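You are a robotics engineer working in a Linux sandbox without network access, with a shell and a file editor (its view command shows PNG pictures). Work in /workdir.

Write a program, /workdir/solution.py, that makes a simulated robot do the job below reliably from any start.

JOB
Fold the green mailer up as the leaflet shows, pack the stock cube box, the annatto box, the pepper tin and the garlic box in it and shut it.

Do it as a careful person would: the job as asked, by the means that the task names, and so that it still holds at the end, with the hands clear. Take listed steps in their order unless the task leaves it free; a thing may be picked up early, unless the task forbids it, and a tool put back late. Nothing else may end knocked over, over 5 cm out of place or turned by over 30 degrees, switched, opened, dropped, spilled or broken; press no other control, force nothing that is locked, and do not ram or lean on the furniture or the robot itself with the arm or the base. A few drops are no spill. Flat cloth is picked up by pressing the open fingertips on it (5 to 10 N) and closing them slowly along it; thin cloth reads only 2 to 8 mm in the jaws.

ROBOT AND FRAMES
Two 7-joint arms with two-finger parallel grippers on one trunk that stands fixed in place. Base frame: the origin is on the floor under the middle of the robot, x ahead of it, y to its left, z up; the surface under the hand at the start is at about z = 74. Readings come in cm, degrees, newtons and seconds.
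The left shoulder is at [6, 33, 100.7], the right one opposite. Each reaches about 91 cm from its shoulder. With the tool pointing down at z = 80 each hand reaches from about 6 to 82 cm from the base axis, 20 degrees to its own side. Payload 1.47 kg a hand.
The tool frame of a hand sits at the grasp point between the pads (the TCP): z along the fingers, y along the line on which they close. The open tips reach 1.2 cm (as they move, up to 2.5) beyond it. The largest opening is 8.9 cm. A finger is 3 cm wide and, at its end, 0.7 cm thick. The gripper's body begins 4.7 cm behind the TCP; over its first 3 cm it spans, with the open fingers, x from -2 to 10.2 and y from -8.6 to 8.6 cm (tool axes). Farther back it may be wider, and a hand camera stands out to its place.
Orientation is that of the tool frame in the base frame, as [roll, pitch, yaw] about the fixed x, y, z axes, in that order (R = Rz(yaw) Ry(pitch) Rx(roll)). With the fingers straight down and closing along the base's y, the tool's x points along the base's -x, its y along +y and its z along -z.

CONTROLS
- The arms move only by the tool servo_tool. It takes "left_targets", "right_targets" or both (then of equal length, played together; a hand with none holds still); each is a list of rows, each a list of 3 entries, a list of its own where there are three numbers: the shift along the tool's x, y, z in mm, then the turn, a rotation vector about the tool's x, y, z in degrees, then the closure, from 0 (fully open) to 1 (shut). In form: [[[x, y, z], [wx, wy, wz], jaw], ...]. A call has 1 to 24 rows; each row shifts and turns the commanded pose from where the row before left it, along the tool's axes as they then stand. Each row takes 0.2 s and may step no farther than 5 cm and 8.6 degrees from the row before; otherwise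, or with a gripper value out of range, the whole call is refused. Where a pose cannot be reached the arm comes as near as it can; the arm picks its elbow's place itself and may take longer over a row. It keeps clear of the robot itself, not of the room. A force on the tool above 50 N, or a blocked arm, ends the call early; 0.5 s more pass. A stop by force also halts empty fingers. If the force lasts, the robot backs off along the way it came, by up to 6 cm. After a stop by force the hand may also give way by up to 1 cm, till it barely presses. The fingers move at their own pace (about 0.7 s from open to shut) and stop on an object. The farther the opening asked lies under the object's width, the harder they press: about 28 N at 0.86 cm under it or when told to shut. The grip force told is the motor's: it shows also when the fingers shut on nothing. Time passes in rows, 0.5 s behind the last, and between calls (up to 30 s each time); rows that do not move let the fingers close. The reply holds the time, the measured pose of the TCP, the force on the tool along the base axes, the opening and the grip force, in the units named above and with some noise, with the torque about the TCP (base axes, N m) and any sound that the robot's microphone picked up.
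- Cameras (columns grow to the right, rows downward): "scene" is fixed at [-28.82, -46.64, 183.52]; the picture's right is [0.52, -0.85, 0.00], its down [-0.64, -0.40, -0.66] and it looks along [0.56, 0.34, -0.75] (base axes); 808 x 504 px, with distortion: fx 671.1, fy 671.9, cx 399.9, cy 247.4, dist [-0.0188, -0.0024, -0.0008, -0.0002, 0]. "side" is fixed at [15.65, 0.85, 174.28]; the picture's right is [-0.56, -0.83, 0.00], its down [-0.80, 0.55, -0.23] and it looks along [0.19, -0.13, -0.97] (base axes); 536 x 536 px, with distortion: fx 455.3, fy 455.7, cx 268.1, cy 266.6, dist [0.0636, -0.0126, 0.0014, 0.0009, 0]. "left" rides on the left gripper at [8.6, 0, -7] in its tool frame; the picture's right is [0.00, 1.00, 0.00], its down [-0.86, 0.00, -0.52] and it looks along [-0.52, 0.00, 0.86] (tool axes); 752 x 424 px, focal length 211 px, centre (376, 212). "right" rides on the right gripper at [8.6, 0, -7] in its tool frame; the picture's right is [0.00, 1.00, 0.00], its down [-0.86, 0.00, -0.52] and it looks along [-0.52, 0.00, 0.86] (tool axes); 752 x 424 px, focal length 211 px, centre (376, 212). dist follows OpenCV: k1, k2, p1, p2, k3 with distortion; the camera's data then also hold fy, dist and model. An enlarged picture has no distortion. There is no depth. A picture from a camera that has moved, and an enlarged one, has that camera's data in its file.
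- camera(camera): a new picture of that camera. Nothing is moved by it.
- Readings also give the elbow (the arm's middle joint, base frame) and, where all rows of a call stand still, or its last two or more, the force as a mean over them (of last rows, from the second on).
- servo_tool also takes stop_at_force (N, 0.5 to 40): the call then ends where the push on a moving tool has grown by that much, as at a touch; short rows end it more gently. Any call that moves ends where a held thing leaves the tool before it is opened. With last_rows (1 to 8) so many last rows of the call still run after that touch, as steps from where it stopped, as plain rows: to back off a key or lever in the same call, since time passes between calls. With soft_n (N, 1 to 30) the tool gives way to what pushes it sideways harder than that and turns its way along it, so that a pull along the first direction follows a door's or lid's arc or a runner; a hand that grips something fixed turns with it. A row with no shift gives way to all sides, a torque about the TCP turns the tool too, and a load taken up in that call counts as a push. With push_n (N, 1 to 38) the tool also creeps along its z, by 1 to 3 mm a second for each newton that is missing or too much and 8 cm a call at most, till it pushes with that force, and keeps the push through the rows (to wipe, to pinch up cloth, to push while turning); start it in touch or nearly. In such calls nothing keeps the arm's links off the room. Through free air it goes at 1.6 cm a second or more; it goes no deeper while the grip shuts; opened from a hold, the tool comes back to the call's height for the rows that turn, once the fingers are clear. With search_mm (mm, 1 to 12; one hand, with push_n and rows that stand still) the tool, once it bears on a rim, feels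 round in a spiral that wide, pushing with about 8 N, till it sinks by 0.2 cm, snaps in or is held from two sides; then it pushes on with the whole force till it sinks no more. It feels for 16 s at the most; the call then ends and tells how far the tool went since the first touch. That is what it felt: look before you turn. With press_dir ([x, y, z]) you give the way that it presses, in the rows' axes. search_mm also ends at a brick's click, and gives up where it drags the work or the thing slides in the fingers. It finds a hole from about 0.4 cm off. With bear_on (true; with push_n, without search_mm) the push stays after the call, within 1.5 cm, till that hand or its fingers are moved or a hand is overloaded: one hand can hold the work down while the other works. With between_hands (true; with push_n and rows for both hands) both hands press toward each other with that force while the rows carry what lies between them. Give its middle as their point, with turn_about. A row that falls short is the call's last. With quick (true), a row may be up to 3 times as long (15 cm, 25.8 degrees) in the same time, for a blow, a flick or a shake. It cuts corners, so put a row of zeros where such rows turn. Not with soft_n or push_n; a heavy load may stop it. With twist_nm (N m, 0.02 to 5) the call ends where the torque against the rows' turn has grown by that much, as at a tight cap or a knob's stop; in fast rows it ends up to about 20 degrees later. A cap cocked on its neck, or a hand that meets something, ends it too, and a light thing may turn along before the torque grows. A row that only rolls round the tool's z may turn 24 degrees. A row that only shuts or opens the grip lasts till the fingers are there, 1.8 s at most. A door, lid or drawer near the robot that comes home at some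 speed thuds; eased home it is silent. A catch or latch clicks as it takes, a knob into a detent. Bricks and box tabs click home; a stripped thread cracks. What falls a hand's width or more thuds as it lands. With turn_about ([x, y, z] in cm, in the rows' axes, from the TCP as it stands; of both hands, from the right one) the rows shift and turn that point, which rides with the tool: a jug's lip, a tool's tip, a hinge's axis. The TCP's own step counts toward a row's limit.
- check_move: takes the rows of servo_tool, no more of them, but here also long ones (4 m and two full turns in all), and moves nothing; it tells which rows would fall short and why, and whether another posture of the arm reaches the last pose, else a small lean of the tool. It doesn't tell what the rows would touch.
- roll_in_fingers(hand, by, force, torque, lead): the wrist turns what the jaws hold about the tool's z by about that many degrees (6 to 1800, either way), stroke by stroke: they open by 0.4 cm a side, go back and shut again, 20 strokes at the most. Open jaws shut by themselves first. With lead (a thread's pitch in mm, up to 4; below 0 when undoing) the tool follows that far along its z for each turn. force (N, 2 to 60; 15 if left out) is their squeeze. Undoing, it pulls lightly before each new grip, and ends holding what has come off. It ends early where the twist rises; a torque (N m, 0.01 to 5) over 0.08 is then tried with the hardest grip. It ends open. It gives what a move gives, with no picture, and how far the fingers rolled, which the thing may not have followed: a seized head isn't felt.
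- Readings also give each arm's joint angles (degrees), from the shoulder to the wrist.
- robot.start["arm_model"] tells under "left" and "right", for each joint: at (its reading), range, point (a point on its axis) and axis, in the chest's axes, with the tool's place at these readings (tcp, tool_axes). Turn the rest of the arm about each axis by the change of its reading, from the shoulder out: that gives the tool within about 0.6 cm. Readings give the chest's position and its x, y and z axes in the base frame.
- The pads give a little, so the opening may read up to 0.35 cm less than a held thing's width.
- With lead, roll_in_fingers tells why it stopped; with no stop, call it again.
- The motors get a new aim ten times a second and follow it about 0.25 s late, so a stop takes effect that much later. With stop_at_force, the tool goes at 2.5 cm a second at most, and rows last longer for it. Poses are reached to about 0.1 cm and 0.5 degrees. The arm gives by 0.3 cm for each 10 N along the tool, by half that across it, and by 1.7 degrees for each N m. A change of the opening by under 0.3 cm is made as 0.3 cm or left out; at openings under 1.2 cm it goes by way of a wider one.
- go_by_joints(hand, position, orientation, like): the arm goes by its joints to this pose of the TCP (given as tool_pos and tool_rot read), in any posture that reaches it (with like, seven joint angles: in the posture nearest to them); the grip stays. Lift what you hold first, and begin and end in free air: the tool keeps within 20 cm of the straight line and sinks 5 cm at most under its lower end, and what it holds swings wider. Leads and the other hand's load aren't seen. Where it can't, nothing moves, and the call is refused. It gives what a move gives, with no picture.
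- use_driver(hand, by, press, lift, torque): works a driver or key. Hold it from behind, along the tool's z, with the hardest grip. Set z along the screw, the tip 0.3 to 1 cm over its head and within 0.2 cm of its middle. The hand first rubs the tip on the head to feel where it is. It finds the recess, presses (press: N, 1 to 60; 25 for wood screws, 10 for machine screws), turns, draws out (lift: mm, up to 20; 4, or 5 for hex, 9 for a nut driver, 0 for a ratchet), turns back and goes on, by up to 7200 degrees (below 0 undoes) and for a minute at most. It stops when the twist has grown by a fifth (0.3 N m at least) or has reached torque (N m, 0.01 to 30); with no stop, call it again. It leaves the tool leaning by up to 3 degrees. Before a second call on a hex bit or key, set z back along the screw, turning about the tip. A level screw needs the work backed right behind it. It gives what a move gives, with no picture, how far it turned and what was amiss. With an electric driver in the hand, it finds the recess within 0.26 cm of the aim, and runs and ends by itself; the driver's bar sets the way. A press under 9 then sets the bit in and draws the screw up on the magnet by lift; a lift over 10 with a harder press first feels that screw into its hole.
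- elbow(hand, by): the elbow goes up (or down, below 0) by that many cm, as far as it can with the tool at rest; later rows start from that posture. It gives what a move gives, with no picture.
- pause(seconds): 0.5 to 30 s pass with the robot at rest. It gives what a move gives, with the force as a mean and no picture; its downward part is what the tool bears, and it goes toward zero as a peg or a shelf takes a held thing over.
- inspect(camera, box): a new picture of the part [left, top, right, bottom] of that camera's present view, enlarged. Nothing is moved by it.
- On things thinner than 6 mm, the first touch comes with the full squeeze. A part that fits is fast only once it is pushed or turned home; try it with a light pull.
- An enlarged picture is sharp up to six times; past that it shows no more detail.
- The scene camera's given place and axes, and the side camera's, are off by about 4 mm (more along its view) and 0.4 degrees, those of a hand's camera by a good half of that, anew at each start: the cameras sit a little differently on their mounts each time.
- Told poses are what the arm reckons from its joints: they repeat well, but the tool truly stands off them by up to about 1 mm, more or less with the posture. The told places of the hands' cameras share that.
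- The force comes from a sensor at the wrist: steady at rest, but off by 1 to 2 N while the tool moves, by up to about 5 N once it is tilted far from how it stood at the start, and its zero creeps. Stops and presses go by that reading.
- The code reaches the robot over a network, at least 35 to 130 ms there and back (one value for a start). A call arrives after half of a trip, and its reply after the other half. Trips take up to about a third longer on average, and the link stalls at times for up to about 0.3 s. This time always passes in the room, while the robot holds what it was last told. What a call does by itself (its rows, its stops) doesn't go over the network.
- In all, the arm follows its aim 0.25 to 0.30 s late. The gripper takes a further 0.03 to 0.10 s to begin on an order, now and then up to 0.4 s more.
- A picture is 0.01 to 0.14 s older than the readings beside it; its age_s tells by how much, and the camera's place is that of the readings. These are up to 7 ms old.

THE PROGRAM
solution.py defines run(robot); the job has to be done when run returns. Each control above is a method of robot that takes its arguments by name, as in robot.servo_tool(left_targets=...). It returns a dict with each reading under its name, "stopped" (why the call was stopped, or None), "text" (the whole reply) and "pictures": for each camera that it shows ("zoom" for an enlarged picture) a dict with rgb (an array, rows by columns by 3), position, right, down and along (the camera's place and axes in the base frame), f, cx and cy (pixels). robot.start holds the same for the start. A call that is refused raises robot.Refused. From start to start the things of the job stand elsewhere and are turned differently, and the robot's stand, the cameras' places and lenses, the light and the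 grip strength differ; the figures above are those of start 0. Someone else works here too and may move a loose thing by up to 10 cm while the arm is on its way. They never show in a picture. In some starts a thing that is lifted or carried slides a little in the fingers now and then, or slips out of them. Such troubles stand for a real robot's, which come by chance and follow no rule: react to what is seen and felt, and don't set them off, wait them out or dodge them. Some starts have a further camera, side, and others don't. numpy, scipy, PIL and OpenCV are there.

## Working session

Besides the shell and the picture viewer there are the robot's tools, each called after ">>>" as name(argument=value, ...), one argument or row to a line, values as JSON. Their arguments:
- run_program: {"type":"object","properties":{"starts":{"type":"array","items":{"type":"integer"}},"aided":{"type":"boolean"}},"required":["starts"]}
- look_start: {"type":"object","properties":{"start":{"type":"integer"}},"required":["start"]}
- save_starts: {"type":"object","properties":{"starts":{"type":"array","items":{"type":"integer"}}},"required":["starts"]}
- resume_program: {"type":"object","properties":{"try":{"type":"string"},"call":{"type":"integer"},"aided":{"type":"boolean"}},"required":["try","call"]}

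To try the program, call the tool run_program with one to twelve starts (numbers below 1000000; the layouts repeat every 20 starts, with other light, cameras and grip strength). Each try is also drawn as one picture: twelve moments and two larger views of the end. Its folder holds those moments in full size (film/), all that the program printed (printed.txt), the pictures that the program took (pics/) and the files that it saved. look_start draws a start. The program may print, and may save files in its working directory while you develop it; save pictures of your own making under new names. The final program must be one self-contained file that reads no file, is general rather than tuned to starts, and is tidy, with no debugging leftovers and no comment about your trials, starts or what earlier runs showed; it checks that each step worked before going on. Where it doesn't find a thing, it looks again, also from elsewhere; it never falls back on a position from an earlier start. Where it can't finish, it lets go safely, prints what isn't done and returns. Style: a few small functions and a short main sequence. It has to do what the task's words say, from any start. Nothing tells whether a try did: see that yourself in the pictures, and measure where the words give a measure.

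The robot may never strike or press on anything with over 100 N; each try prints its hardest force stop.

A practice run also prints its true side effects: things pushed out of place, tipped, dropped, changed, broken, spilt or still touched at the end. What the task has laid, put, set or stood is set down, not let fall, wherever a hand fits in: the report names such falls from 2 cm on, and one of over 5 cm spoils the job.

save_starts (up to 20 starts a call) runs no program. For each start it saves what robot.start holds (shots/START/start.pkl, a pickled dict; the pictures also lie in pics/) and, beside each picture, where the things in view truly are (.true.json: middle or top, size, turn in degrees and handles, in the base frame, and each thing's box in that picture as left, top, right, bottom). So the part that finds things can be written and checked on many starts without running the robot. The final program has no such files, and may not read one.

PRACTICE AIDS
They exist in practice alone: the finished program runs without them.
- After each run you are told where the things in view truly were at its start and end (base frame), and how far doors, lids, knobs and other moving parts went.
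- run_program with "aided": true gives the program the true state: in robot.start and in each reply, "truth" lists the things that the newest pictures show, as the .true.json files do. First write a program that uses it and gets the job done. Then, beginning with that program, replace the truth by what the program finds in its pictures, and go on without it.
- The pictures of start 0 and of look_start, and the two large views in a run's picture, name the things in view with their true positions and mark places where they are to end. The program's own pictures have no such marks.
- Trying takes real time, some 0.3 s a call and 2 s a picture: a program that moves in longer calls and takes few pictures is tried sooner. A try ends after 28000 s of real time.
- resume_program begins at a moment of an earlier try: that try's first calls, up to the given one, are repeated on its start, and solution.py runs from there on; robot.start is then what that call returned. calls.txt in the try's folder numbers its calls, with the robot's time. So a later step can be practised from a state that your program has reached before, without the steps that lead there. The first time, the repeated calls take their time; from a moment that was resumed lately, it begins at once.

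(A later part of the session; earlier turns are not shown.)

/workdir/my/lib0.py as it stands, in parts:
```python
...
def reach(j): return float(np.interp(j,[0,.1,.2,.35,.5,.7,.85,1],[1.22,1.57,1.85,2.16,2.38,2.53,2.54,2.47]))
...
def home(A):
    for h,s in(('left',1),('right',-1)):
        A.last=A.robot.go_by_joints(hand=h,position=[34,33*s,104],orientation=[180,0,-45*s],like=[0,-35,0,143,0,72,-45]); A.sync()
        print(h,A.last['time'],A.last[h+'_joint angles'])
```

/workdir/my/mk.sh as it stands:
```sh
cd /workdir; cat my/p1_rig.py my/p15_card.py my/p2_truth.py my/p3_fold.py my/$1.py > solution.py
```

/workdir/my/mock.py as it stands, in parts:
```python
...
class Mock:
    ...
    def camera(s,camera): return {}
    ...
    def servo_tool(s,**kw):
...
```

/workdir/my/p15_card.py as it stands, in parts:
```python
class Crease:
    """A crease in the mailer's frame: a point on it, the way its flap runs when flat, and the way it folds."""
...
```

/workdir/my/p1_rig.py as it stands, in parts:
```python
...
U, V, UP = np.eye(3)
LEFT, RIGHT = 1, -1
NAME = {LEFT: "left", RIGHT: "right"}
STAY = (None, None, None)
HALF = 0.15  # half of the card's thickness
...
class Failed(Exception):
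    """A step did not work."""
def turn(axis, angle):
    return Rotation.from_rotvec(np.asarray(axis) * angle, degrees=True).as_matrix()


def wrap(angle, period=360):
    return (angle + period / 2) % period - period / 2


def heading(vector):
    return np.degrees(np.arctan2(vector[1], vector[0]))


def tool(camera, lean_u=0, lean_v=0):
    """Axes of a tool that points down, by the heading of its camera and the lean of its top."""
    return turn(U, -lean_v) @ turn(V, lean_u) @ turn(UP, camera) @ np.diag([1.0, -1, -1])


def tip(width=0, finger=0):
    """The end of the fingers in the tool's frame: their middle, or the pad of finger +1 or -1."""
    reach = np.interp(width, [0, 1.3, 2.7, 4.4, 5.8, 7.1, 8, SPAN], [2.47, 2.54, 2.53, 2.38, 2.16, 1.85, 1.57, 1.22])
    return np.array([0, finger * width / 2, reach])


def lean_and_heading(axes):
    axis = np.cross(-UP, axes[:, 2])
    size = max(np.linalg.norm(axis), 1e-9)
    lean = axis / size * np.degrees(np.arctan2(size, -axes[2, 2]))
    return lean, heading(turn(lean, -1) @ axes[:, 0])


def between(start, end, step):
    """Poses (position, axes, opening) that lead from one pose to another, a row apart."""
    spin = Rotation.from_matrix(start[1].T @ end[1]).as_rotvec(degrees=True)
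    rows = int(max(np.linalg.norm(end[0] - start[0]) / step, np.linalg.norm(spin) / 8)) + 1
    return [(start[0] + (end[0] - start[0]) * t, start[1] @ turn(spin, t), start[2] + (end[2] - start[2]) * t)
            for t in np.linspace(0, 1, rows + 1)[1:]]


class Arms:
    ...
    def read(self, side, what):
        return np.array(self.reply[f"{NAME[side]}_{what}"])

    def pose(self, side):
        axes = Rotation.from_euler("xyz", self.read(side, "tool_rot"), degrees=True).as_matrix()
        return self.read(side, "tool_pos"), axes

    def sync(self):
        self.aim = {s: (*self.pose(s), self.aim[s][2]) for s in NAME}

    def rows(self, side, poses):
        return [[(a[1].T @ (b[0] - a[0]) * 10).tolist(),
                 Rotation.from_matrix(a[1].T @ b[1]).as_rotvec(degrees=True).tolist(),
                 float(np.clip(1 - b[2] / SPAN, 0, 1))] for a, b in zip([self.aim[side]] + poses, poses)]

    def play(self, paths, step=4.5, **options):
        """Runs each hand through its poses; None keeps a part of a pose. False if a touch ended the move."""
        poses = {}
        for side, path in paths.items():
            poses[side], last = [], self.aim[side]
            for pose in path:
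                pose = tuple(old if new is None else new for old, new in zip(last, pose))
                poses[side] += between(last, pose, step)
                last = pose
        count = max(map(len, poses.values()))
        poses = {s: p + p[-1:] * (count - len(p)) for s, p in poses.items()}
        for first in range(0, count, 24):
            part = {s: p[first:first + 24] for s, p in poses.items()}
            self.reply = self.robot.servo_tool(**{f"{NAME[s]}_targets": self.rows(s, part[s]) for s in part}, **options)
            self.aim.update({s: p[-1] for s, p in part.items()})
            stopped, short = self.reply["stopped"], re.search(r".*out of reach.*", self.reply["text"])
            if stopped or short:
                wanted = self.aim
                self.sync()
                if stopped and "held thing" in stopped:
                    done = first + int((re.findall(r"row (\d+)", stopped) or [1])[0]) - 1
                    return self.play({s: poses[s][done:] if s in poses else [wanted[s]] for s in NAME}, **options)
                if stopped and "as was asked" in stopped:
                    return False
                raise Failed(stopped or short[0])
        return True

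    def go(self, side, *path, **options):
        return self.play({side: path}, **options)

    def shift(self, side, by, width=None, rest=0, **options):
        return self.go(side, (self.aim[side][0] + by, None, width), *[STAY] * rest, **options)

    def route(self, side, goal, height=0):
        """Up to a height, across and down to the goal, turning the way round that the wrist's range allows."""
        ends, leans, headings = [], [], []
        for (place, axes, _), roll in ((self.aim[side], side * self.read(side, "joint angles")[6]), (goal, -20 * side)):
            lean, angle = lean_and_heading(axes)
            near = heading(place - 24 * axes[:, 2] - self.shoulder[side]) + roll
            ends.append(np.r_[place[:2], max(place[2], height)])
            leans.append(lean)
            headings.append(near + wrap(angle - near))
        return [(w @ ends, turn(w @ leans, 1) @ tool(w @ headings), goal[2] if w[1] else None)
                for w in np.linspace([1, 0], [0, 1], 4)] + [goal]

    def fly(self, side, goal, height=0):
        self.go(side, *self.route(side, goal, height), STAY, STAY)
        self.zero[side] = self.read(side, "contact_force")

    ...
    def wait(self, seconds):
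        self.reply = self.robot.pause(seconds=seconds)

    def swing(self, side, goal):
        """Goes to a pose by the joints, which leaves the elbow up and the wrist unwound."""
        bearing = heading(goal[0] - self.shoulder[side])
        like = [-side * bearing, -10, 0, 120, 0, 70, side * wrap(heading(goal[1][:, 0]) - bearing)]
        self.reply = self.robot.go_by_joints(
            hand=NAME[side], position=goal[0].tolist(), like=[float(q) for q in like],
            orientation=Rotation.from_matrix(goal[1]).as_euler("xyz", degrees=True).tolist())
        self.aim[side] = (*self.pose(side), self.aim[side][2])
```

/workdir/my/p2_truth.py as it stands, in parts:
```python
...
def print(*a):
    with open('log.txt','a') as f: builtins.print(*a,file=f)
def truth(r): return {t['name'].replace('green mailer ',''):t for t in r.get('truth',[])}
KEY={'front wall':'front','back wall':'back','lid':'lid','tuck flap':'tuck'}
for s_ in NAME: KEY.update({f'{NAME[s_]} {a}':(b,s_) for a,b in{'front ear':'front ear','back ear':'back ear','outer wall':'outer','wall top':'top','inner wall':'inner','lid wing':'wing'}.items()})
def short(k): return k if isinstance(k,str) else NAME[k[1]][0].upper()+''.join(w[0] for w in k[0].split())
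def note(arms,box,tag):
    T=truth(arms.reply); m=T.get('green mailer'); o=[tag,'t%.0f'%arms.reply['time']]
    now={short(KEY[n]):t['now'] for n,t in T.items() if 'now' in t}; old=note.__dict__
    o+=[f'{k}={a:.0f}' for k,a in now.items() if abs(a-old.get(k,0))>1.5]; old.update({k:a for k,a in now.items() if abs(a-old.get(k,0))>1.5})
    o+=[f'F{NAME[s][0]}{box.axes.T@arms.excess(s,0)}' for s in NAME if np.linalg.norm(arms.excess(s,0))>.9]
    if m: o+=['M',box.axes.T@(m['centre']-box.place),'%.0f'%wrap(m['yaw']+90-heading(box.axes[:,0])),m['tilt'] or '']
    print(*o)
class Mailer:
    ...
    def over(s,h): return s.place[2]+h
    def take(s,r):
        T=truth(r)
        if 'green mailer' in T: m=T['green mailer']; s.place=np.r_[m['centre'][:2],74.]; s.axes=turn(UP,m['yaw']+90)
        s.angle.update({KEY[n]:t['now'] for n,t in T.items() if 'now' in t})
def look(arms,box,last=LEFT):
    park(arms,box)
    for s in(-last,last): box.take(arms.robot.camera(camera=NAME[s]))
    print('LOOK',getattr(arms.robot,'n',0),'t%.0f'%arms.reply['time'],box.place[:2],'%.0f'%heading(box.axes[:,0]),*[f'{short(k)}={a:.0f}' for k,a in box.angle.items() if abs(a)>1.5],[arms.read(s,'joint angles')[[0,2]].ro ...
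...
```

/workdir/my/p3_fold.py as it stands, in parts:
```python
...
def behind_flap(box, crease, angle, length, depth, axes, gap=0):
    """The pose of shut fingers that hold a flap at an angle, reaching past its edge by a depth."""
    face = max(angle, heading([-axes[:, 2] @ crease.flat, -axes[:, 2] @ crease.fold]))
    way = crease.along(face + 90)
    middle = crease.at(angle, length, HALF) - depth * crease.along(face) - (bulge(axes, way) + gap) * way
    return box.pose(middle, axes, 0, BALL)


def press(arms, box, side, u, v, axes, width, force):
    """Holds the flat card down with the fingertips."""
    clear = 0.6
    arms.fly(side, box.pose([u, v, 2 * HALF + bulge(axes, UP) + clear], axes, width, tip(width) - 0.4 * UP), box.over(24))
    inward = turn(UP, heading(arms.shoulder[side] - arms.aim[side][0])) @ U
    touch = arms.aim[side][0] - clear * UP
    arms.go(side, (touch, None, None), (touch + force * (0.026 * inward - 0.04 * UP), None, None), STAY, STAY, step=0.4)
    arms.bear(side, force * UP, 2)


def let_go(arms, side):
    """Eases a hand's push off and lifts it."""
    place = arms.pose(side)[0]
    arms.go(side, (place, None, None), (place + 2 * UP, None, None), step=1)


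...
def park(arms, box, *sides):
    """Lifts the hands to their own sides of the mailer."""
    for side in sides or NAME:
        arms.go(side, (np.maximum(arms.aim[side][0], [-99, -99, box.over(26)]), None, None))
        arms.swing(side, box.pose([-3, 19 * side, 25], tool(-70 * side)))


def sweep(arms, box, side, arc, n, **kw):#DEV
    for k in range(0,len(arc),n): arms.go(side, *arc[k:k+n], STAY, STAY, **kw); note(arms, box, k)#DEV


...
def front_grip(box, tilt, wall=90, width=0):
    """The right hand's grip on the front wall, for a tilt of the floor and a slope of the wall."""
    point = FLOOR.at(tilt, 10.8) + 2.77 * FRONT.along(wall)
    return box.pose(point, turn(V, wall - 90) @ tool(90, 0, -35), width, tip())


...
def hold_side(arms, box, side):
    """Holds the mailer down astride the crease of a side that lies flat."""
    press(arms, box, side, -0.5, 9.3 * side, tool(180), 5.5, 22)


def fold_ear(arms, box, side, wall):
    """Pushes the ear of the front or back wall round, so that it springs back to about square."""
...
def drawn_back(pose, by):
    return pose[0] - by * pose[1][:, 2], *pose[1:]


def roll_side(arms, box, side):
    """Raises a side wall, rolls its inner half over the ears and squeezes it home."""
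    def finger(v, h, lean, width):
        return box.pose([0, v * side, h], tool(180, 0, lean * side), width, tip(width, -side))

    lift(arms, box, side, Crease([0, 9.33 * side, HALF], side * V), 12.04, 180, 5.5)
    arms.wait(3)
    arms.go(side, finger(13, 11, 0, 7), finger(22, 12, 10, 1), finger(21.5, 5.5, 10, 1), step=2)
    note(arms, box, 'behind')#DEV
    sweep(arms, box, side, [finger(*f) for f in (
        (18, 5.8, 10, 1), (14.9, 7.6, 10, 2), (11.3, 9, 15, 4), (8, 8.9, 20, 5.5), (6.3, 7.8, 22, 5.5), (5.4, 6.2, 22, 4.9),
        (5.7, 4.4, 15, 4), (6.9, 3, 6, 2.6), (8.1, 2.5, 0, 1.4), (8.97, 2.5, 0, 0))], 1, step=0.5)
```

>>> run_program(
  starts=[0],
  aided=true,
)

```text
start 0: the program ran to its end; ended at 241 s after 106 calls; force stops 0; side effects: mailer is still touched; mailer left side is still touched; mailer right back ear is still touched; picture: runs/037_start0/film.png
truly, at the start (base frame, cm): green mailer middle [34.1, 6.5, 74.1], turned -96.0 degrees; stock cube box middle [48.9, -22.3, 75.8], turned 162.0 degrees; green mailer inside top [34.5, 6.5, 74.3], turned -96.0 degrees; annatto box middle [47.1, -29.1, 75.8], turned 155.0 degrees; pepper tin middle [43.8, -35.3, 75.8], turned 161.0 degrees; garlic box middle [42.0, -42.1, 75.8], turned 157.0 degrees; green mailer right lid wing middle [49.4, -5.4, 74.1], turned to 0.0 degrees (shut 90.0, open 0.0); green mailer right back ear middle [41.0, -5.6, 74.1], turned to 0.0 degrees (shut 90.0, open 0.0); green mailer lid middle [50.4, 4.8, 74.1], turned to -0.0 degrees (shut 90.0, open 0.0); green mailer back wall middle [42.4, 5.7, 74.1], turned to -0.0 degrees (shut 90.0, open 0.0); seasoning board middle [45.2, -32.9, 75.6], turned 159.0 degrees; green mailer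 tuck flap middle [58.2, 4.0, 74.1], turned to -0.0 degrees (shut 90.0, open 0.0); green mailer right outer wall middle [32.8, -5.6, 74.1], turned to -0.0 degrees (shut 90.0, open 0.0); green mailer right wall top middle [32.5, -8.9, 74.1], turned to 0.0 degrees (shut 90.0, open 0.0); green mailer left lid wing middle [51.6, 15.1, 74.1], turned to 0.0 degrees (shut 90.0, open 0.0); green mailer right inner wall middle [32.2, -12.0, 74.1], turned to 0.0 degrees (shut 90.0, open 0.0)
truly, at the end (base frame, cm): green mailer middle [34.3, 7.0, 74.1], turned -95.0 degrees; stock cube box middle [48.9, -22.3, 75.8], turned 162.0 degrees; green mailer inside top [34.7, 6.9, 74.3], turned -95.0 degrees; annatto box middle [47.1, -29.1, 75.8], turned 155.0 degrees; pepper tin middle [43.8, -35.3, 75.8], turned 161.0 degrees; garlic box middle [42.0, -42.1, 75.8], turned 157.0 degrees; green mailer left front ear middle [31.3, 16.2, 77.4], turned to 91.7 degrees (shut 90.0, open 0.0); green mailer right back ear middle [37.3, -3.1, 77.3], turned to 71.1 degrees (shut 90.0, open 0.0); green mailer left outer wall middle [35.4, 19.2, 74.1], turned to -0.0 degrees (shut 90.0, open 0.0); green mailer left back ear middle [38.8, 15.6, 77.4], turned to 89.4 degrees (shut 90.0, open 0.0); green mailer right outer wall middle [33.3, -5.2, 74.2], turned to 0.0 degrees (shut 90.0, open 0.0); green mailer right wall top middle [33.0, -8.5, 74.2], turned to 0.2 degrees (shut 90.0, open 0.0); green mailer left wall top middle [35.7, 22.4, 74.1], turned to 0.4 degrees (shut 90.0, open 0.0); green mailer right inner wall middle [32.7, -11.6, 74.2], turned to 0.3 degrees (shut 90.0, open 0.0); green mailer right front ear middle [27.2, -3.8, 76.8], turned to -0.9 degrees (shut 90.0, open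 0.0); green mailer right lid wing middle [40.8, -4.0, 85.1], turned to 0.3 degrees (shut 90.0, open 0.0)
truly, parts that move: green mailer right lid wing turns from 90 (shut) to 0 (open) degrees: 0 at the start, 0 to 0.4 on the way, 0.3 at the end; green mailer right back ear turns from 90 (shut) to 0 (open) degrees: 0 at the start, -13.2 to 71.1 on the way, 71.1 at the end; green mailer lid turns from 90 (shut) to 0 (open) degrees: -0 at the start, -0.1 to 15.2 on the way, 4 at the end; green mailer back wall turns from 90 (shut) to 0 (open) degrees: -0 at the start, -0 to 100.6 on the way, 67.8 at the end; green mailer tuck flap turns from 90 (shut) to 0 (open) degrees: -0 at the start, -0 to 2 on the way, 1.4 at the end; green mailer right outer wall turns from 90 (shut) to 0 (open) degrees: -0 at the start, -0 to 0.7 on the way, 0 at the end; green mailer right wall top turns from 90 (shut) to 0 (open) degrees: 0 at the start, -0.4 to 0.2 on the way, 0.2 at the end; green mailer left lid wing turns from 90 (shut) to 0 (open) degrees: 0 at the start, 0 to 0.4 on the way, 0.3 at the end
```

```bash
cd /workdir; cat $(ls -d runs/* | tail -1)/log.txt
```

```text
LOOK 8 t9 [34.1  6.5] -6 [[15.0, -0.0], [41.0, 1.0]]
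down -0.22 t27 Fl[-2.8  1.1 24.6] Fr[-0.3 -0.2  3.6] M [0.  0.  0.2] 0 
peel -0 r16.48 ex1.3 t31 Fl[-2.4  1.1 24.2] Fr[-8.8  0.3  4.1] M [0.  0.  0.2] 0 
peel 2 r16.38 ex-2.2 t32 back=2 Fl[-0.5  0.  23.1] Fr[-5.3 -1.  -0.5] M [ 0.1 -0.1  0.3] 1 2
peel 7 r16.34 ex-1.5 t34 back=6 front=2 Fl[-0.4 -0.  23.1] Fr[-6.1 -0.6 -0.1] M [ 0.1 -0.1  0.7] 1 6
peel 15 r16.29 ex-0.7 t37 back=12 front=6 Fl[-0.2 -0.1 22.9] Fr[-6.9 -0.7  0.7] M [ 0.2 -0.1  1.4] 1 13
peel 23 r16.30 ex-0.0 t39 back=18 front=7 Fl[-0.1 -0.  23. ] Fr[-7.5  0.5  1.4] M [ 0.4 -0.1  2.1] 1 20
peel 31 r16.28 ex-1.1 t41 back=28 Fl[ 0.  0. 23.] Fr[-6.2 -1.1  2. ] M [ 0.8 -0.1  2.7] 1 28
peel 40 r16.27 ex-1.0 t43 back=36 Fl[-0.1  0.1 22.9] Fr[-6.  -0.7  3. ] M [ 1.2 -0.1  3.4] 1 36
peeled t51 back=11 front=0 Fl[ 0.1  0.1 22.8] M [ 0.2 -0.1  1.2] 1 11
0 t57 back=31 front=2 Fl[-0.1 -0.  23.1] Fr[-1.4  0.2 -0.3] M [ 0.9 -0.1  3. ] 1 31
5 t61 back=57 front=4 lid=2 Fl[-0.2 -0.  23.2] Fr[-1.7  0.   0.4] M [ 2.7 -0.   4.9] 1 58
10 t64 back=86 Fl[ 0.  -0.2 22.9] Fr[-1.3 -1.   0. ] M [ 5.1 -0.1  5.6] 1 86
0 t75 back=70 front=18 Fl[-0.2 -0.  23.2] Fr[ 3.  -1.4  0.2] M [ 3.7 -0.   5.3] 1 71
4 t78 back=45 front=43 Fl[-0.4 -0.  23.3] Fr[ 2.9 -1.7  0. ] M [ 1.7 -0.   4.1] 1 46
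0 t86 front=63 Fr[-0.8  0.1  2.6] M [ 0.6 -0.   2.6] 0 26
4 t89 front=89 Fr[-0.2 -0.2  1.6] M [0.2 0.  0.2] 0 
0 t90 front=96 Fr[ 0.4 -0.2  1.2] M [0.1 0.1 0.2] 0 
2 t92 front=111 lid=-0 Fr[-0.4  0.7  1.6] M [0.1 0.  0.2] 0 
4 t94 front=126 Fr[-0.   0.1  1.3] M [0.1 0.1 0.2] 0 
6 t96 Rfe=-5 front=140 Lfe=-5 Fr[-0.3  1.   3.4] M [0.1 0.1 0.2] 0 
held t108 Rfe=-7 Lfe=-7 Fr[0.  0.6 2.5] M [0.1 0.1 0.2] 0 
free t113 Rfe=-1 front=83 back=43 Lfe=-1 M [0.1 0.  0.1] 0 
LOOK 53 t118 [34.2  6.5] -6 front=83 back=43 [[16.0, -1.0], [41.0, 1.0]]
0 t130 back=48 Fr[ 0.3  0.6 23.7] M [0.  0.  0.2] 0 
2 t132 lid=2 back=61 Fr[ 0.2  0.4 23.8] M [0.  0.  0.2] 0 
4 t134 lid=4 back=74 Fr[ 0.3  0.4 23.8] M [0.  0.  0.2] 0 
6 t136 lid=6 back=87 Fr[ 0.4  0.5 23.6] M [0.  0.  0.2] 0 
8 t138 back=101 Fr[ 0.3  0.5 23.7] M [0.  0.  0.2] 0 
10 t140 Fr[ 0.2  0.4 23.7] M [0.  0.  0.2] 0 
12 t141 Fr[ 0.4  0.4 23.5] M [0.  0.  0.2] 0 
14 t143 tuck=2 Rbe=-3 lid=15 Fl[-0.1 -0.   1.3] Fr[ 0.3  0.4 23.7] M [0.  0.  0.2] 0 
held t156 Fl[0.1 0.3 1.1] Fr[ 0.2  0.4 23.7] M [0.  0.  0.2] 0 
  STOP 68 in row 4 (right hand): the held thing left the tool; the commanded 
LOOK 75 t167 [34.2  6.5] -6 front=83 back=43 lid=4 [[15.0, 0.0], [41.0, 1.0]]
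0 t187 Lbe=76 Rbe=-1 Fl[1.1 0.5 0.3] Fr[ 0.2 -1.6 19.9] M [0.  0.  0.1] 0 
8 t190 Lbe=156 back=68 Fr[ 0.2 -1.7 19.9] M [0.  0.  0.1] 0 
0 t203 Lfe=76 Lbe=90 Fl[ 0.1  0.9 -0.3] Fr[-0.  -1.6 19.9] M [0.  0.  0.1] 0 
8 t205 Lfe=159 front=76 Fr[ 0.3 -1.8 19.7] M [0.  0.  0.1] 0 
  STOP 92 in row 5 (right hand): the held thing left the tool; the commanded 
LOOK 99 t221 [34.2  6.5] -6 front=83 back=83 lid=4 Lfe=92 Lbe=90 [[15.0, -0.0], [40.0, 2.0]]
0 t240 Lfe=92 Rbe=70 Fl[-3.1  4.5 24.6] M [0.  0.5 0.1] 1 
Traceback (most recent call last):
<run_path>.Failed: right hand out of reach, approached as far as the arm can: row 1 (row 1: joint 1 at its end (1 is at the shoulder); short by 0.9 cm and 3.0 degrees)
 [array([  47.,    1.,  -16.,  157.,   -1.,   22., -154.]), array([ 175.,   -4., -128.,  161.,   20.,   -8., -146.])]
fail t241 Fl[-3.   4.4 24.6] M [0.  0.5 0.1] 1 
```

```bash
cd /workdir/my; python3 - <<'E'
s=open('p1_rig.py').read()
s=s.replace("like = [-side * bearing, -10, 0, 120, 0, 70, side * wrap(heading(goal[1][:, 0]) - bearing)]",
"like = [-side * bearing - 75, 28, 80, 125, -30, 65, wrap(side * (heading(goal[1][:, 0]) - bearing) + 30) - 10]")
s=s.replace("bearing = heading(goal[0] - self.shoulder[side])","bearing = heading(goal[0] - 24 * goal[1][:, 2] - self.shoulder[side])")
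s=s.replace("""        self.go(side, *self.route(side, goal, height), STAY, STAY)
""","""        self.go(side, (np.maximum(self.aim[side][0], [-99, -99, height]), None, None))
        self.swing(side, (np.maximum(goal[0], [-99, -99, height]), goal[1]))
        print('swung',self.read(side,'joint angles').round(),self.reply['time'])#DEV
        self.go(side, (None, None, goal[2]), goal, STAY, STAY)
""")
open('p1_rig.py','w').write(s)
s=open('p3_fold.py').read()
s=s.replace("note(arms, box, k)#DEV","note(arms, box, f'{k} {arms.read(side,\"joint angles\").round().astype(int)}')#DEV").replace("box.over(24)","box.over(27)")
open('p3_fold.py','w').write(s)
E
cat > m2.py <<'E'


def main(arms,box):
    box.angle.update(back=83,front=83)
    hold_side(arms,box,LEFT)
    for e in('back','front'): fold_ear(arms,box,RIGHT,e)
    park(arms,box,RIGHT); box.take(arms.robot.camera(camera='right')); print('N',arms.robot.n,{short(k):a for k,a in box.angle.items()})
    roll_side(arms,box,RIGHT)
    arms.robot.camera(camera='right'); arms.robot.camera(camera='left')
    arms.go(RIGHT,(None,None,4),STAY,STAY,STAY); arms.shift(RIGHT,6*UP); let_go(arms,LEFT); look(arms,box)
E
sh mk.sh m2
```

```text
(no output)
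```

>>> resume_program(
  try="037_start0",
  call=99,
  aided=true,
)

```text
start 0: the program ran to its end; ended at 367 s after 72 calls; force stops 0; side effects: none; picture: runs/038_start0/film.png
truly, at the start (base frame, cm): green mailer middle [34.1, 6.5, 74.1], turned -96.0 degrees; stock cube box middle [48.9, -22.3, 75.8], turned 162.0 degrees; green mailer inside top [34.5, 6.5, 74.3], turned -96.0 degrees; annatto box middle [47.1, -29.1, 75.8], turned 155.0 degrees; pepper tin middle [43.8, -35.3, 75.8], turned 161.0 degrees; garlic box middle [42.0, -42.1, 75.8], turned 157.0 degrees; green mailer right lid wing middle [49.4, -5.4, 74.1], turned to 0.0 degrees (shut 90.0, open 0.0); green mailer right back ear middle [41.0, -5.6, 74.1], turned to 0.0 degrees (shut 90.0, open 0.0); green mailer lid middle [50.4, 4.8, 74.1], turned to -0.0 degrees (shut 90.0, open 0.0); green mailer back wall middle [42.4, 5.7, 74.1], turned to -0.0 degrees (shut 90.0, open 0.0); seasoning board middle [45.2, -32.9, 75.6], turned 159.0 degrees; green mailer tuck flap middle [58.2, 4.0, 74.1], turned to -0.0 degrees (shut 90.0, open 0.0); green mailer right outer wall middle [32.8, -5.6, 74.1], turned to -0.0 degrees (shut 90.0, open 0.0); green mailer right wall top middle [32.5, -8.9, 74.1], turned to 0.0 degrees (shut 90.0, open 0.0); green mailer left lid wing middle [51.6, 15.1, 74.1], turned to 0.0 degrees (shut 90.0, open 0.0); green mailer right inner wall middle [32.2, -12.0, 74.1], turned to 0.0 degrees (shut 90.0, open 0.0)
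truly, at the end (base frame, cm): green mailer middle [34.2, 6.5, 74.2], turned -96.0 degrees; stock cube box middle [48.9, -22.3, 75.8], turned 162.0 degrees; green mailer inside top [34.6, 6.5, 74.3], turned -96.0 degrees; annatto box middle [47.1, -29.1, 75.8], turned 155.0 degrees; pepper tin middle [43.8, -35.3, 75.8], turned 161.0 degrees; garlic box middle [42.0, -42.1, 75.8], turned 157.0 degrees; green mailer right lid wing middle [42.3, -4.7, 84.6], turned to 0.3 degrees (shut 90.0, open 0.0); green mailer left lid wing middle [44.4, 15.9, 84.6], turned to 0.3 degrees (shut 90.0, open 0.0); green mailer tuck flap middle [45.7, 5.4, 91.9], turned to 1.1 degrees (shut 90.0, open 0.0); green mailer right front ear middle [29.5, -2.1, 77.4], turned to 89.5 degrees (shut 90.0, open 0.0); green mailer left front ear middle [31.3, 15.8, 77.4], turned to 91.7 degrees (shut 90.0, open 0.0); green mailer right back ear middle [37.5, -2.9, 77.6], turned to 89.4 degrees (shut 90.0, open 0.0); green mailer left back ear middle [39.3, 15.1, 77.6], turned to 89.4 degrees (shut 90.0, open 0.0); green mailer right inner wall middle [32.3, -12.0, 74.2], turned to -0.8 degrees (shut 90.0, open 0.0); green mailer left inner wall middle [36.1, 25.1, 74.2], turned to -0.0 degrees (shut 90.0, open 0.0); green mailer right wall top middle [32.6, -8.9, 74.2], turned to -0.7 degrees (shut 90.0, open 0.0)
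truly, parts that move: green mailer right lid wing turns from 90 (shut) to 0 (open) degrees: 0 at the start, 0 to 0.4 on the way, 0.3 at the end; green mailer right back ear turns from 90 (shut) to 0 (open) degrees: 0 at the start, -3.9 to 156.5 on the way, 89.4 at the end; green mailer lid turns from 90 (shut) to 0 (open) degrees: -0 at the start, -0.1 to 15.2 on the way, 3.5 at the end; green mailer back wall turns from 90 (shut) to 0 (open) degrees: -0 at the start, -0 to 100.6 on the way, 68.4 at the end; green mailer tuck flap turns from 90 (shut) to 0 (open) degrees: -0 at the start, -0 to 2 on the way, 1.1 at the end; green mailer right outer wall turns from 90 (shut) to 0 (open) degrees: -0 at the start, -0 to 12.7 on the way, 0.8 at the end; green mailer right wall top turns from 90 (shut) to 0 (open) degrees: 0 at the start, -0.8 to 11.3 on the way, -0.7 at the end; green mailer left lid wing turns from 90 (shut) to 0 (open) degrees: 0 at the start, 0 to 0.4 on the way, 0.3 at the end
```

```bash
cd /workdir; cat $(ls -d runs/* | tail -1)/log.txt
```

```text
swung [ -68.   63.  128.  132.  -45.   96. -110.] 226.0
swung [-117.   50.  132.  154.    4.   37. -156.] 238.1
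0 [  18    4   30  160   22   -6 -146] t246 Rbe=76 Lfe=92 Lbe=90 Fl[-0.6  0.7 23.3] Fr[ 0.5 -0.9 -0.1] M [0.  0.  0.1] 0 
8 [ 53  10  -8 145 -57   9 -72] t249 Rbe=156 back=70 Fl[-0.6  0.6 23.3] M [0.  0.  0.1] 0 
swung [-52.  78. 134. 143. -49.  94. -73.] 259.8
0 [-49  81  91 148 -87  74 -75] t266 Rfe=75 Rbe=91 Fl[-0.4  0.8 23.3] Fr[-0.6 -0.8 -0.5] M [0.  0.  0.1] 0 
8 [-36  82  90 140 -88  74 -70] t269 Rfe=162 front=76 Fl[-0.5  0.8 23.3] M [0.  0.  0.1] 0 
N 24 {'front': 75.6, 'back': 68.3, 'lid': 3.6, 'tuck': 1.4, 'Lfe': 91.7, 'Lbe': 89.5, 'Lo': -0.0, 'Lt': 0.3, 'Li': -0.0, 'Lw': 0.3, 'Rfe': 93.7, 'Rbe': -1.0, 'Ro': 0.0, 'Rt': 0.0, 'Ri': 0.3, 'Rw': 0.3}
swung [-60.  66. 127. 133. -47.  95. -90.] 283.0
down -0.11 t293 Rfe=94 Fl[-0.3  0.6 23.1] Fr[-0.3 -0.   3. ] M [0.  0.  0.1] 0 
peel -0 r11.93 ex2.3 t300 Fl[-0.4  0.9 23.1] Fr[-0.1 -7.9  4.6] M [0.  0.  0.1] 0 
peel 2 r12.01 ex-1.7 t301 Fl[-0.3  0.9 23.3] Fr[ 1.  -3.8 -0.3] M [0.  0.  0.1] 0 
peel 7 r11.90 ex-0.1 t303 Ri=5 Rt=5 Ro=2 Fl[-0.3  0.7 23.2] Fr[-0.  -5.4  0.3] M [0.  0.  0.1] 0 
peel 15 r11.86 ex-2.3 t304 Ri=7 Rt=8 Ro=8 Fl[-0.4  0.7 23.2] Fr[-0.7 -3.3  0. ] M [0.  0.  0.1] 0 
peel 24 r11.76 ex-3.0 t306 Ri=10 Rt=11 Ro=13 Fl[-0.3  0.8 23.2] Fr[-0.  -2.7  0.1] M [0.  0.  0.1] 0 
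peel 33 r11.46 ex-5.4 t308 Rt=-1 Ro=1 Ri=-1 Fl[-0.3  0.8 23.2] M [0.  0.  0.1] 0 
peeled t316 back=68 Fl[-0.3  0.9 23.2] M [0.  0.  0.1] 0 
0 [-63  76  95 152 -80  68 -85] t321 Fl[-0.3  1.  21.9] M [0.  0.  0.1] 0 
5 [-52  72 101 144 -72  74 -81] t324 Fl[-0.2  1.  21.8] M [0.  0.  0.1] 0 
10 [-35  65  98 132 -67  78 -78] t327 Fl[-0.2  0.8 21.8] M [0.  0.  0.1] 0 
behind t334 Fl[-0.2  0.9 21.7] M [0.  0.  0.1] 0 
0 [-68  81  99 154 -78  75 -88] t337 Fl[-0.2  0.9 21.7] M [0.  0.  0.1] 0 
1 [-62  79 101 150 -76  76 -85] t339 Fl[-0.3  0.9 21.6] M [0.  0.  0.1] 0 
2 [-60  81 101 150 -78  73 -84] t341 Fl[-0.2  0.8 21.6] M [0.  0.  0.1] 0 
3 [-58  83  97 149 -83  67 -82] t344 Fl[-0.3  1.  21.7] M [0.  0.  0.1] 0 
4 [-55  83  93 148 -87  64 -80] t346 Fl[-0.2  1.1 21.8] M [0.  0.  0.1] 0 
5 [-52  84  91 147 -90  64 -79] t348 Fl[-0.2  0.9 21.8] M [0.  0.  0.1] 0 
6 [-46  80  91 143 -87  68 -77] t349 Fl[-0.2  0.8 21.7] M [0.  0.  0.1] 0 
7 [-39  77  91 138 -82  75 -76] t351 Fl[-0.2  0.8 21.7] M [0.  0.  0.1] 0 
8 [-34  74  90 134 -79  79 -75] t352 Fl[-0.3  1.1 21.8] M [0.  0.  0.1] 0 
9 [-35  74  90 135 -79  79 -75] t353 Rfe=90 Fl[-0.1  1.1 21.7] Fr[1.  0.5 2.4] M [0.  0.  0.1] 0 
  STOP 65 in row 4 (left hand): the held thing left the tool; the commanded p
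LOOK 72 t367 [34.2  6.5] -6 front=76 back=68 lid=4 Lfe=92 Lbe=89 Rfe=90 Rbe=89 [[-98.0, 137.0], [-53.0, 131.0]]
```

```bash
cd /workdir/my
tail -2 ../runs/038_start0/calls.txt
python3 - <<'E'
s=open('p1_rig.py').read()
s=s.replace("like = [-side * bearing - 75, 28, 80, 125, -30, 65, wrap(side * (heading(goal[1][:, 0]) - bearing) + 30) - 10]","like = [-side * bearing, -10, 0, 120, 0, 70, max(wrap(side * (heading(goal[1][:, 0]) - bearing) + 20) - 20, -170)]")
a=s.index("            stopped, short = "); b=s.index("        return True\n")
s=s[:a]+'''            stopped = self.reply["stopped"]
            if stopped:
                wanted = self.aim
                self.sync()
                if "held thing" in stopped:
                    done = first + int((re.findall(r"row (\\d+)", stopped) or [1])[0]) - 1
                    return self.play({s: poses[s][done:] if s in poses else [wanted[s]] for s in NAME}, **options)
                if "as was asked" in stopped:
                    return False
                raise Failed(stopped)
            for side in part:
                if f"{NAME[side]} hand out of reach" in self.reply["text"]:
                    self.catch_up(side)
'''+s[b:]
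s=s.replace("    def go(self, side, *path",'''    def catch_up(self, side):
        """Brings a hand that fell short on its way to where it should have ended."""
        print('  SHORT',re.search(r".*out of reach.*", self.reply["text"])[0][55:],self.read(side,'joint angles').round())#DEV
        goal = self.aim[side]
        self.aim[side] = (*self.pose(side), goal[2])
        self.reply = self.robot.servo_tool(**{f"{NAME[side]}_targets": self.rows(side, between(self.aim[side], goal, 1))})
        if "out of reach" in self.reply["text"]:
            self.aim[side] = (*self.pose(side), goal[2])
            if np.linalg.norm(goal[0] - self.aim[side][0]) > 0.6:
                raise Failed(f"the {NAME[side]} hand cannot reach")
        else:
            self.aim[side] = goal

    def go(self, side, *path''')
a=s.index("    def route"); b=s.index("    def fly"); s=s[:a]+s[b:]
a=s.index("def lean_and_heading"); b=s.index("def between"); s=s[:a]+s[b:]
s=s.replace("        print('swung',self.read(side,'joint angles').round(),self.reply['time'])#DEV\n","")
open('p1_rig.py','w').write(s)
s=open('p3_fold.py').read()
s=s.replace("""note(arms, box, f'{k} {arms.read(side,"joint angles").round().astype(int)}')#DEV""","note(arms, box, k)#DEV")
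a=s.index("def roll_side")
s=s[:a]+'''def take_front(arms, box):
    """Takes the standing front wall in the right hand and holds it upright."""
    wall = box.angle["front"]
    arms.fly(RIGHT, drawn_back(front_grip(box, 0, wall, 4), 6), box.over(27))
    arms.go(RIGHT, front_grip(box, 0, wall, 4), front_grip(box, 0, wall, 1.5), front_grip(box, 0, wall), STAY, STAY,
            front_grip(box, 0, 91), step=1)


def nudge_back(arms, box):
    crease, axes = Crease([5.4, 4, HALF], U), tool(-90, 0, 15)
    arms.fly(LEFT, behind_flap(box, crease, box.angle["back"], 21.35, 2.5, axes, 1.5), box.over(27))
    sweep(arms, box, LEFT, [behind_flap(box, crease, a, 21.35, 2.5, axes) for a in (78, 88, 99)], 3, step=1.2)
    arms.wait(5)
    sweep(arms, box, LEFT, [behind_flap(box, crease, a, 21.35, 2.5, axes) for a in (88, 76)], 2, step=0.7)


def tilted(box, pose, side, angle):
    """A pose turned about the crease opposite a side, so that this side rises."""
    pivot, spin = box.place + box.axes @ [0, -9.33 * side, 0], turn(box.axes[:, 0], angle * side)
    return pivot + spin @ (pose[0] - pivot), spin @ pose[1], pose[2]


def roll_side(arms, box, side):
    """Raises a side wall, rolls its inner half over the ears and squeezes it home."""
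    def finger(v, h, lean, width):
        return box.pose([0, v * side, h], tool(180, 0, lean * side), width, tip(width, -side))

    hold = arms.aim[-side]
    arms.go(-side, tilted(box, hold, side, 10), step=0.5)
    arms.fly(side, finger(24, 8, 30, 0), box.over(27))
    arms.go(side, finger(23, 3, 30, 0), finger(20.8, 2.6, 30, 0), step=1)
    note(arms, box, 'behind')#DEV
    arms.go(-side, (hold[0] - 0.15 * UP, *hold[1:]), STAY, step=0.25)
    note(arms, box, 'down')#DEV
    sweep(arms, box, side, [finger(*f) for f in (
        (18.4, 5, 25, 0), (14.9, 7.6, 15, 2), (11.3, 9, 15, 4), (8, 8.9, 20, 5.5), (6.3, 7.8, 22, 5.5), (5.4, 6.2, 22, 4.9),
        (5.7, 4.4, 15, 4), (6.9, 3, 6, 2.6), (8.1, 2.5, 0, 1.4), (8.97, 2.5, 0, 0))], 1, step=0.5)
'''
open('p3_fold.py','w').write(s)
s=open('p2_truth.py').read()
s=s.replace("def truth(r): return {t['name'].replace('green mailer ',''):t for t in r.get('truth',[])}","""def truth(r):
    T={t['name'].replace('green mailer ',''):t for t in r.get('truth',[])}; m=T.get('green mailer')
    for wall,e,kids in(('front wall',-1,('left front ear','right front ear')),('back wall',1,('lid','left back ear','right back ear'))):
        for k in kids:
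            if m and not m['tilt'] and wall not in T and k in T:
                p=turn(UP,m['yaw']+90).T@(np.array(T[k]['pivot'])-m['centre']); a=np.array(T[k]['axis'])@turn(UP,m['yaw']+90)
                T[wall]={'now':heading([p[0]*e-5.4,p[2]]) if k=='lid' else heading(np.sign(a[2])*a[[0,2]]*[e,1])}
    return T""")
open('p2_truth.py','w').write(s)
E
cat > m2.py <<'E'


def main(arms,box):
    look(arms,box,RIGHT)
    take_front(arms,box); note(arms,box,'took'); nudge_back(arms,box); box.take(arms.robot.camera(camera='left'))
    print('N',arms.robot.n)
    roll_side(arms,box,LEFT)
    arms.robot.camera(camera='right'); arms.robot.camera(camera='left'); print(arms.read(LEFT,'gripper_width'),arms.robot.n)
    arms.go(LEFT,(None,None,4),STAY,STAY,STAY); note(arms,box,'open'); arms.shift(LEFT,6*UP); note(arms,box,'up');  arms.robot.camera(camera='left')
E
sh mk.sh m2
```

```text
170 366.9 s camera
171 367.0 s camera
```

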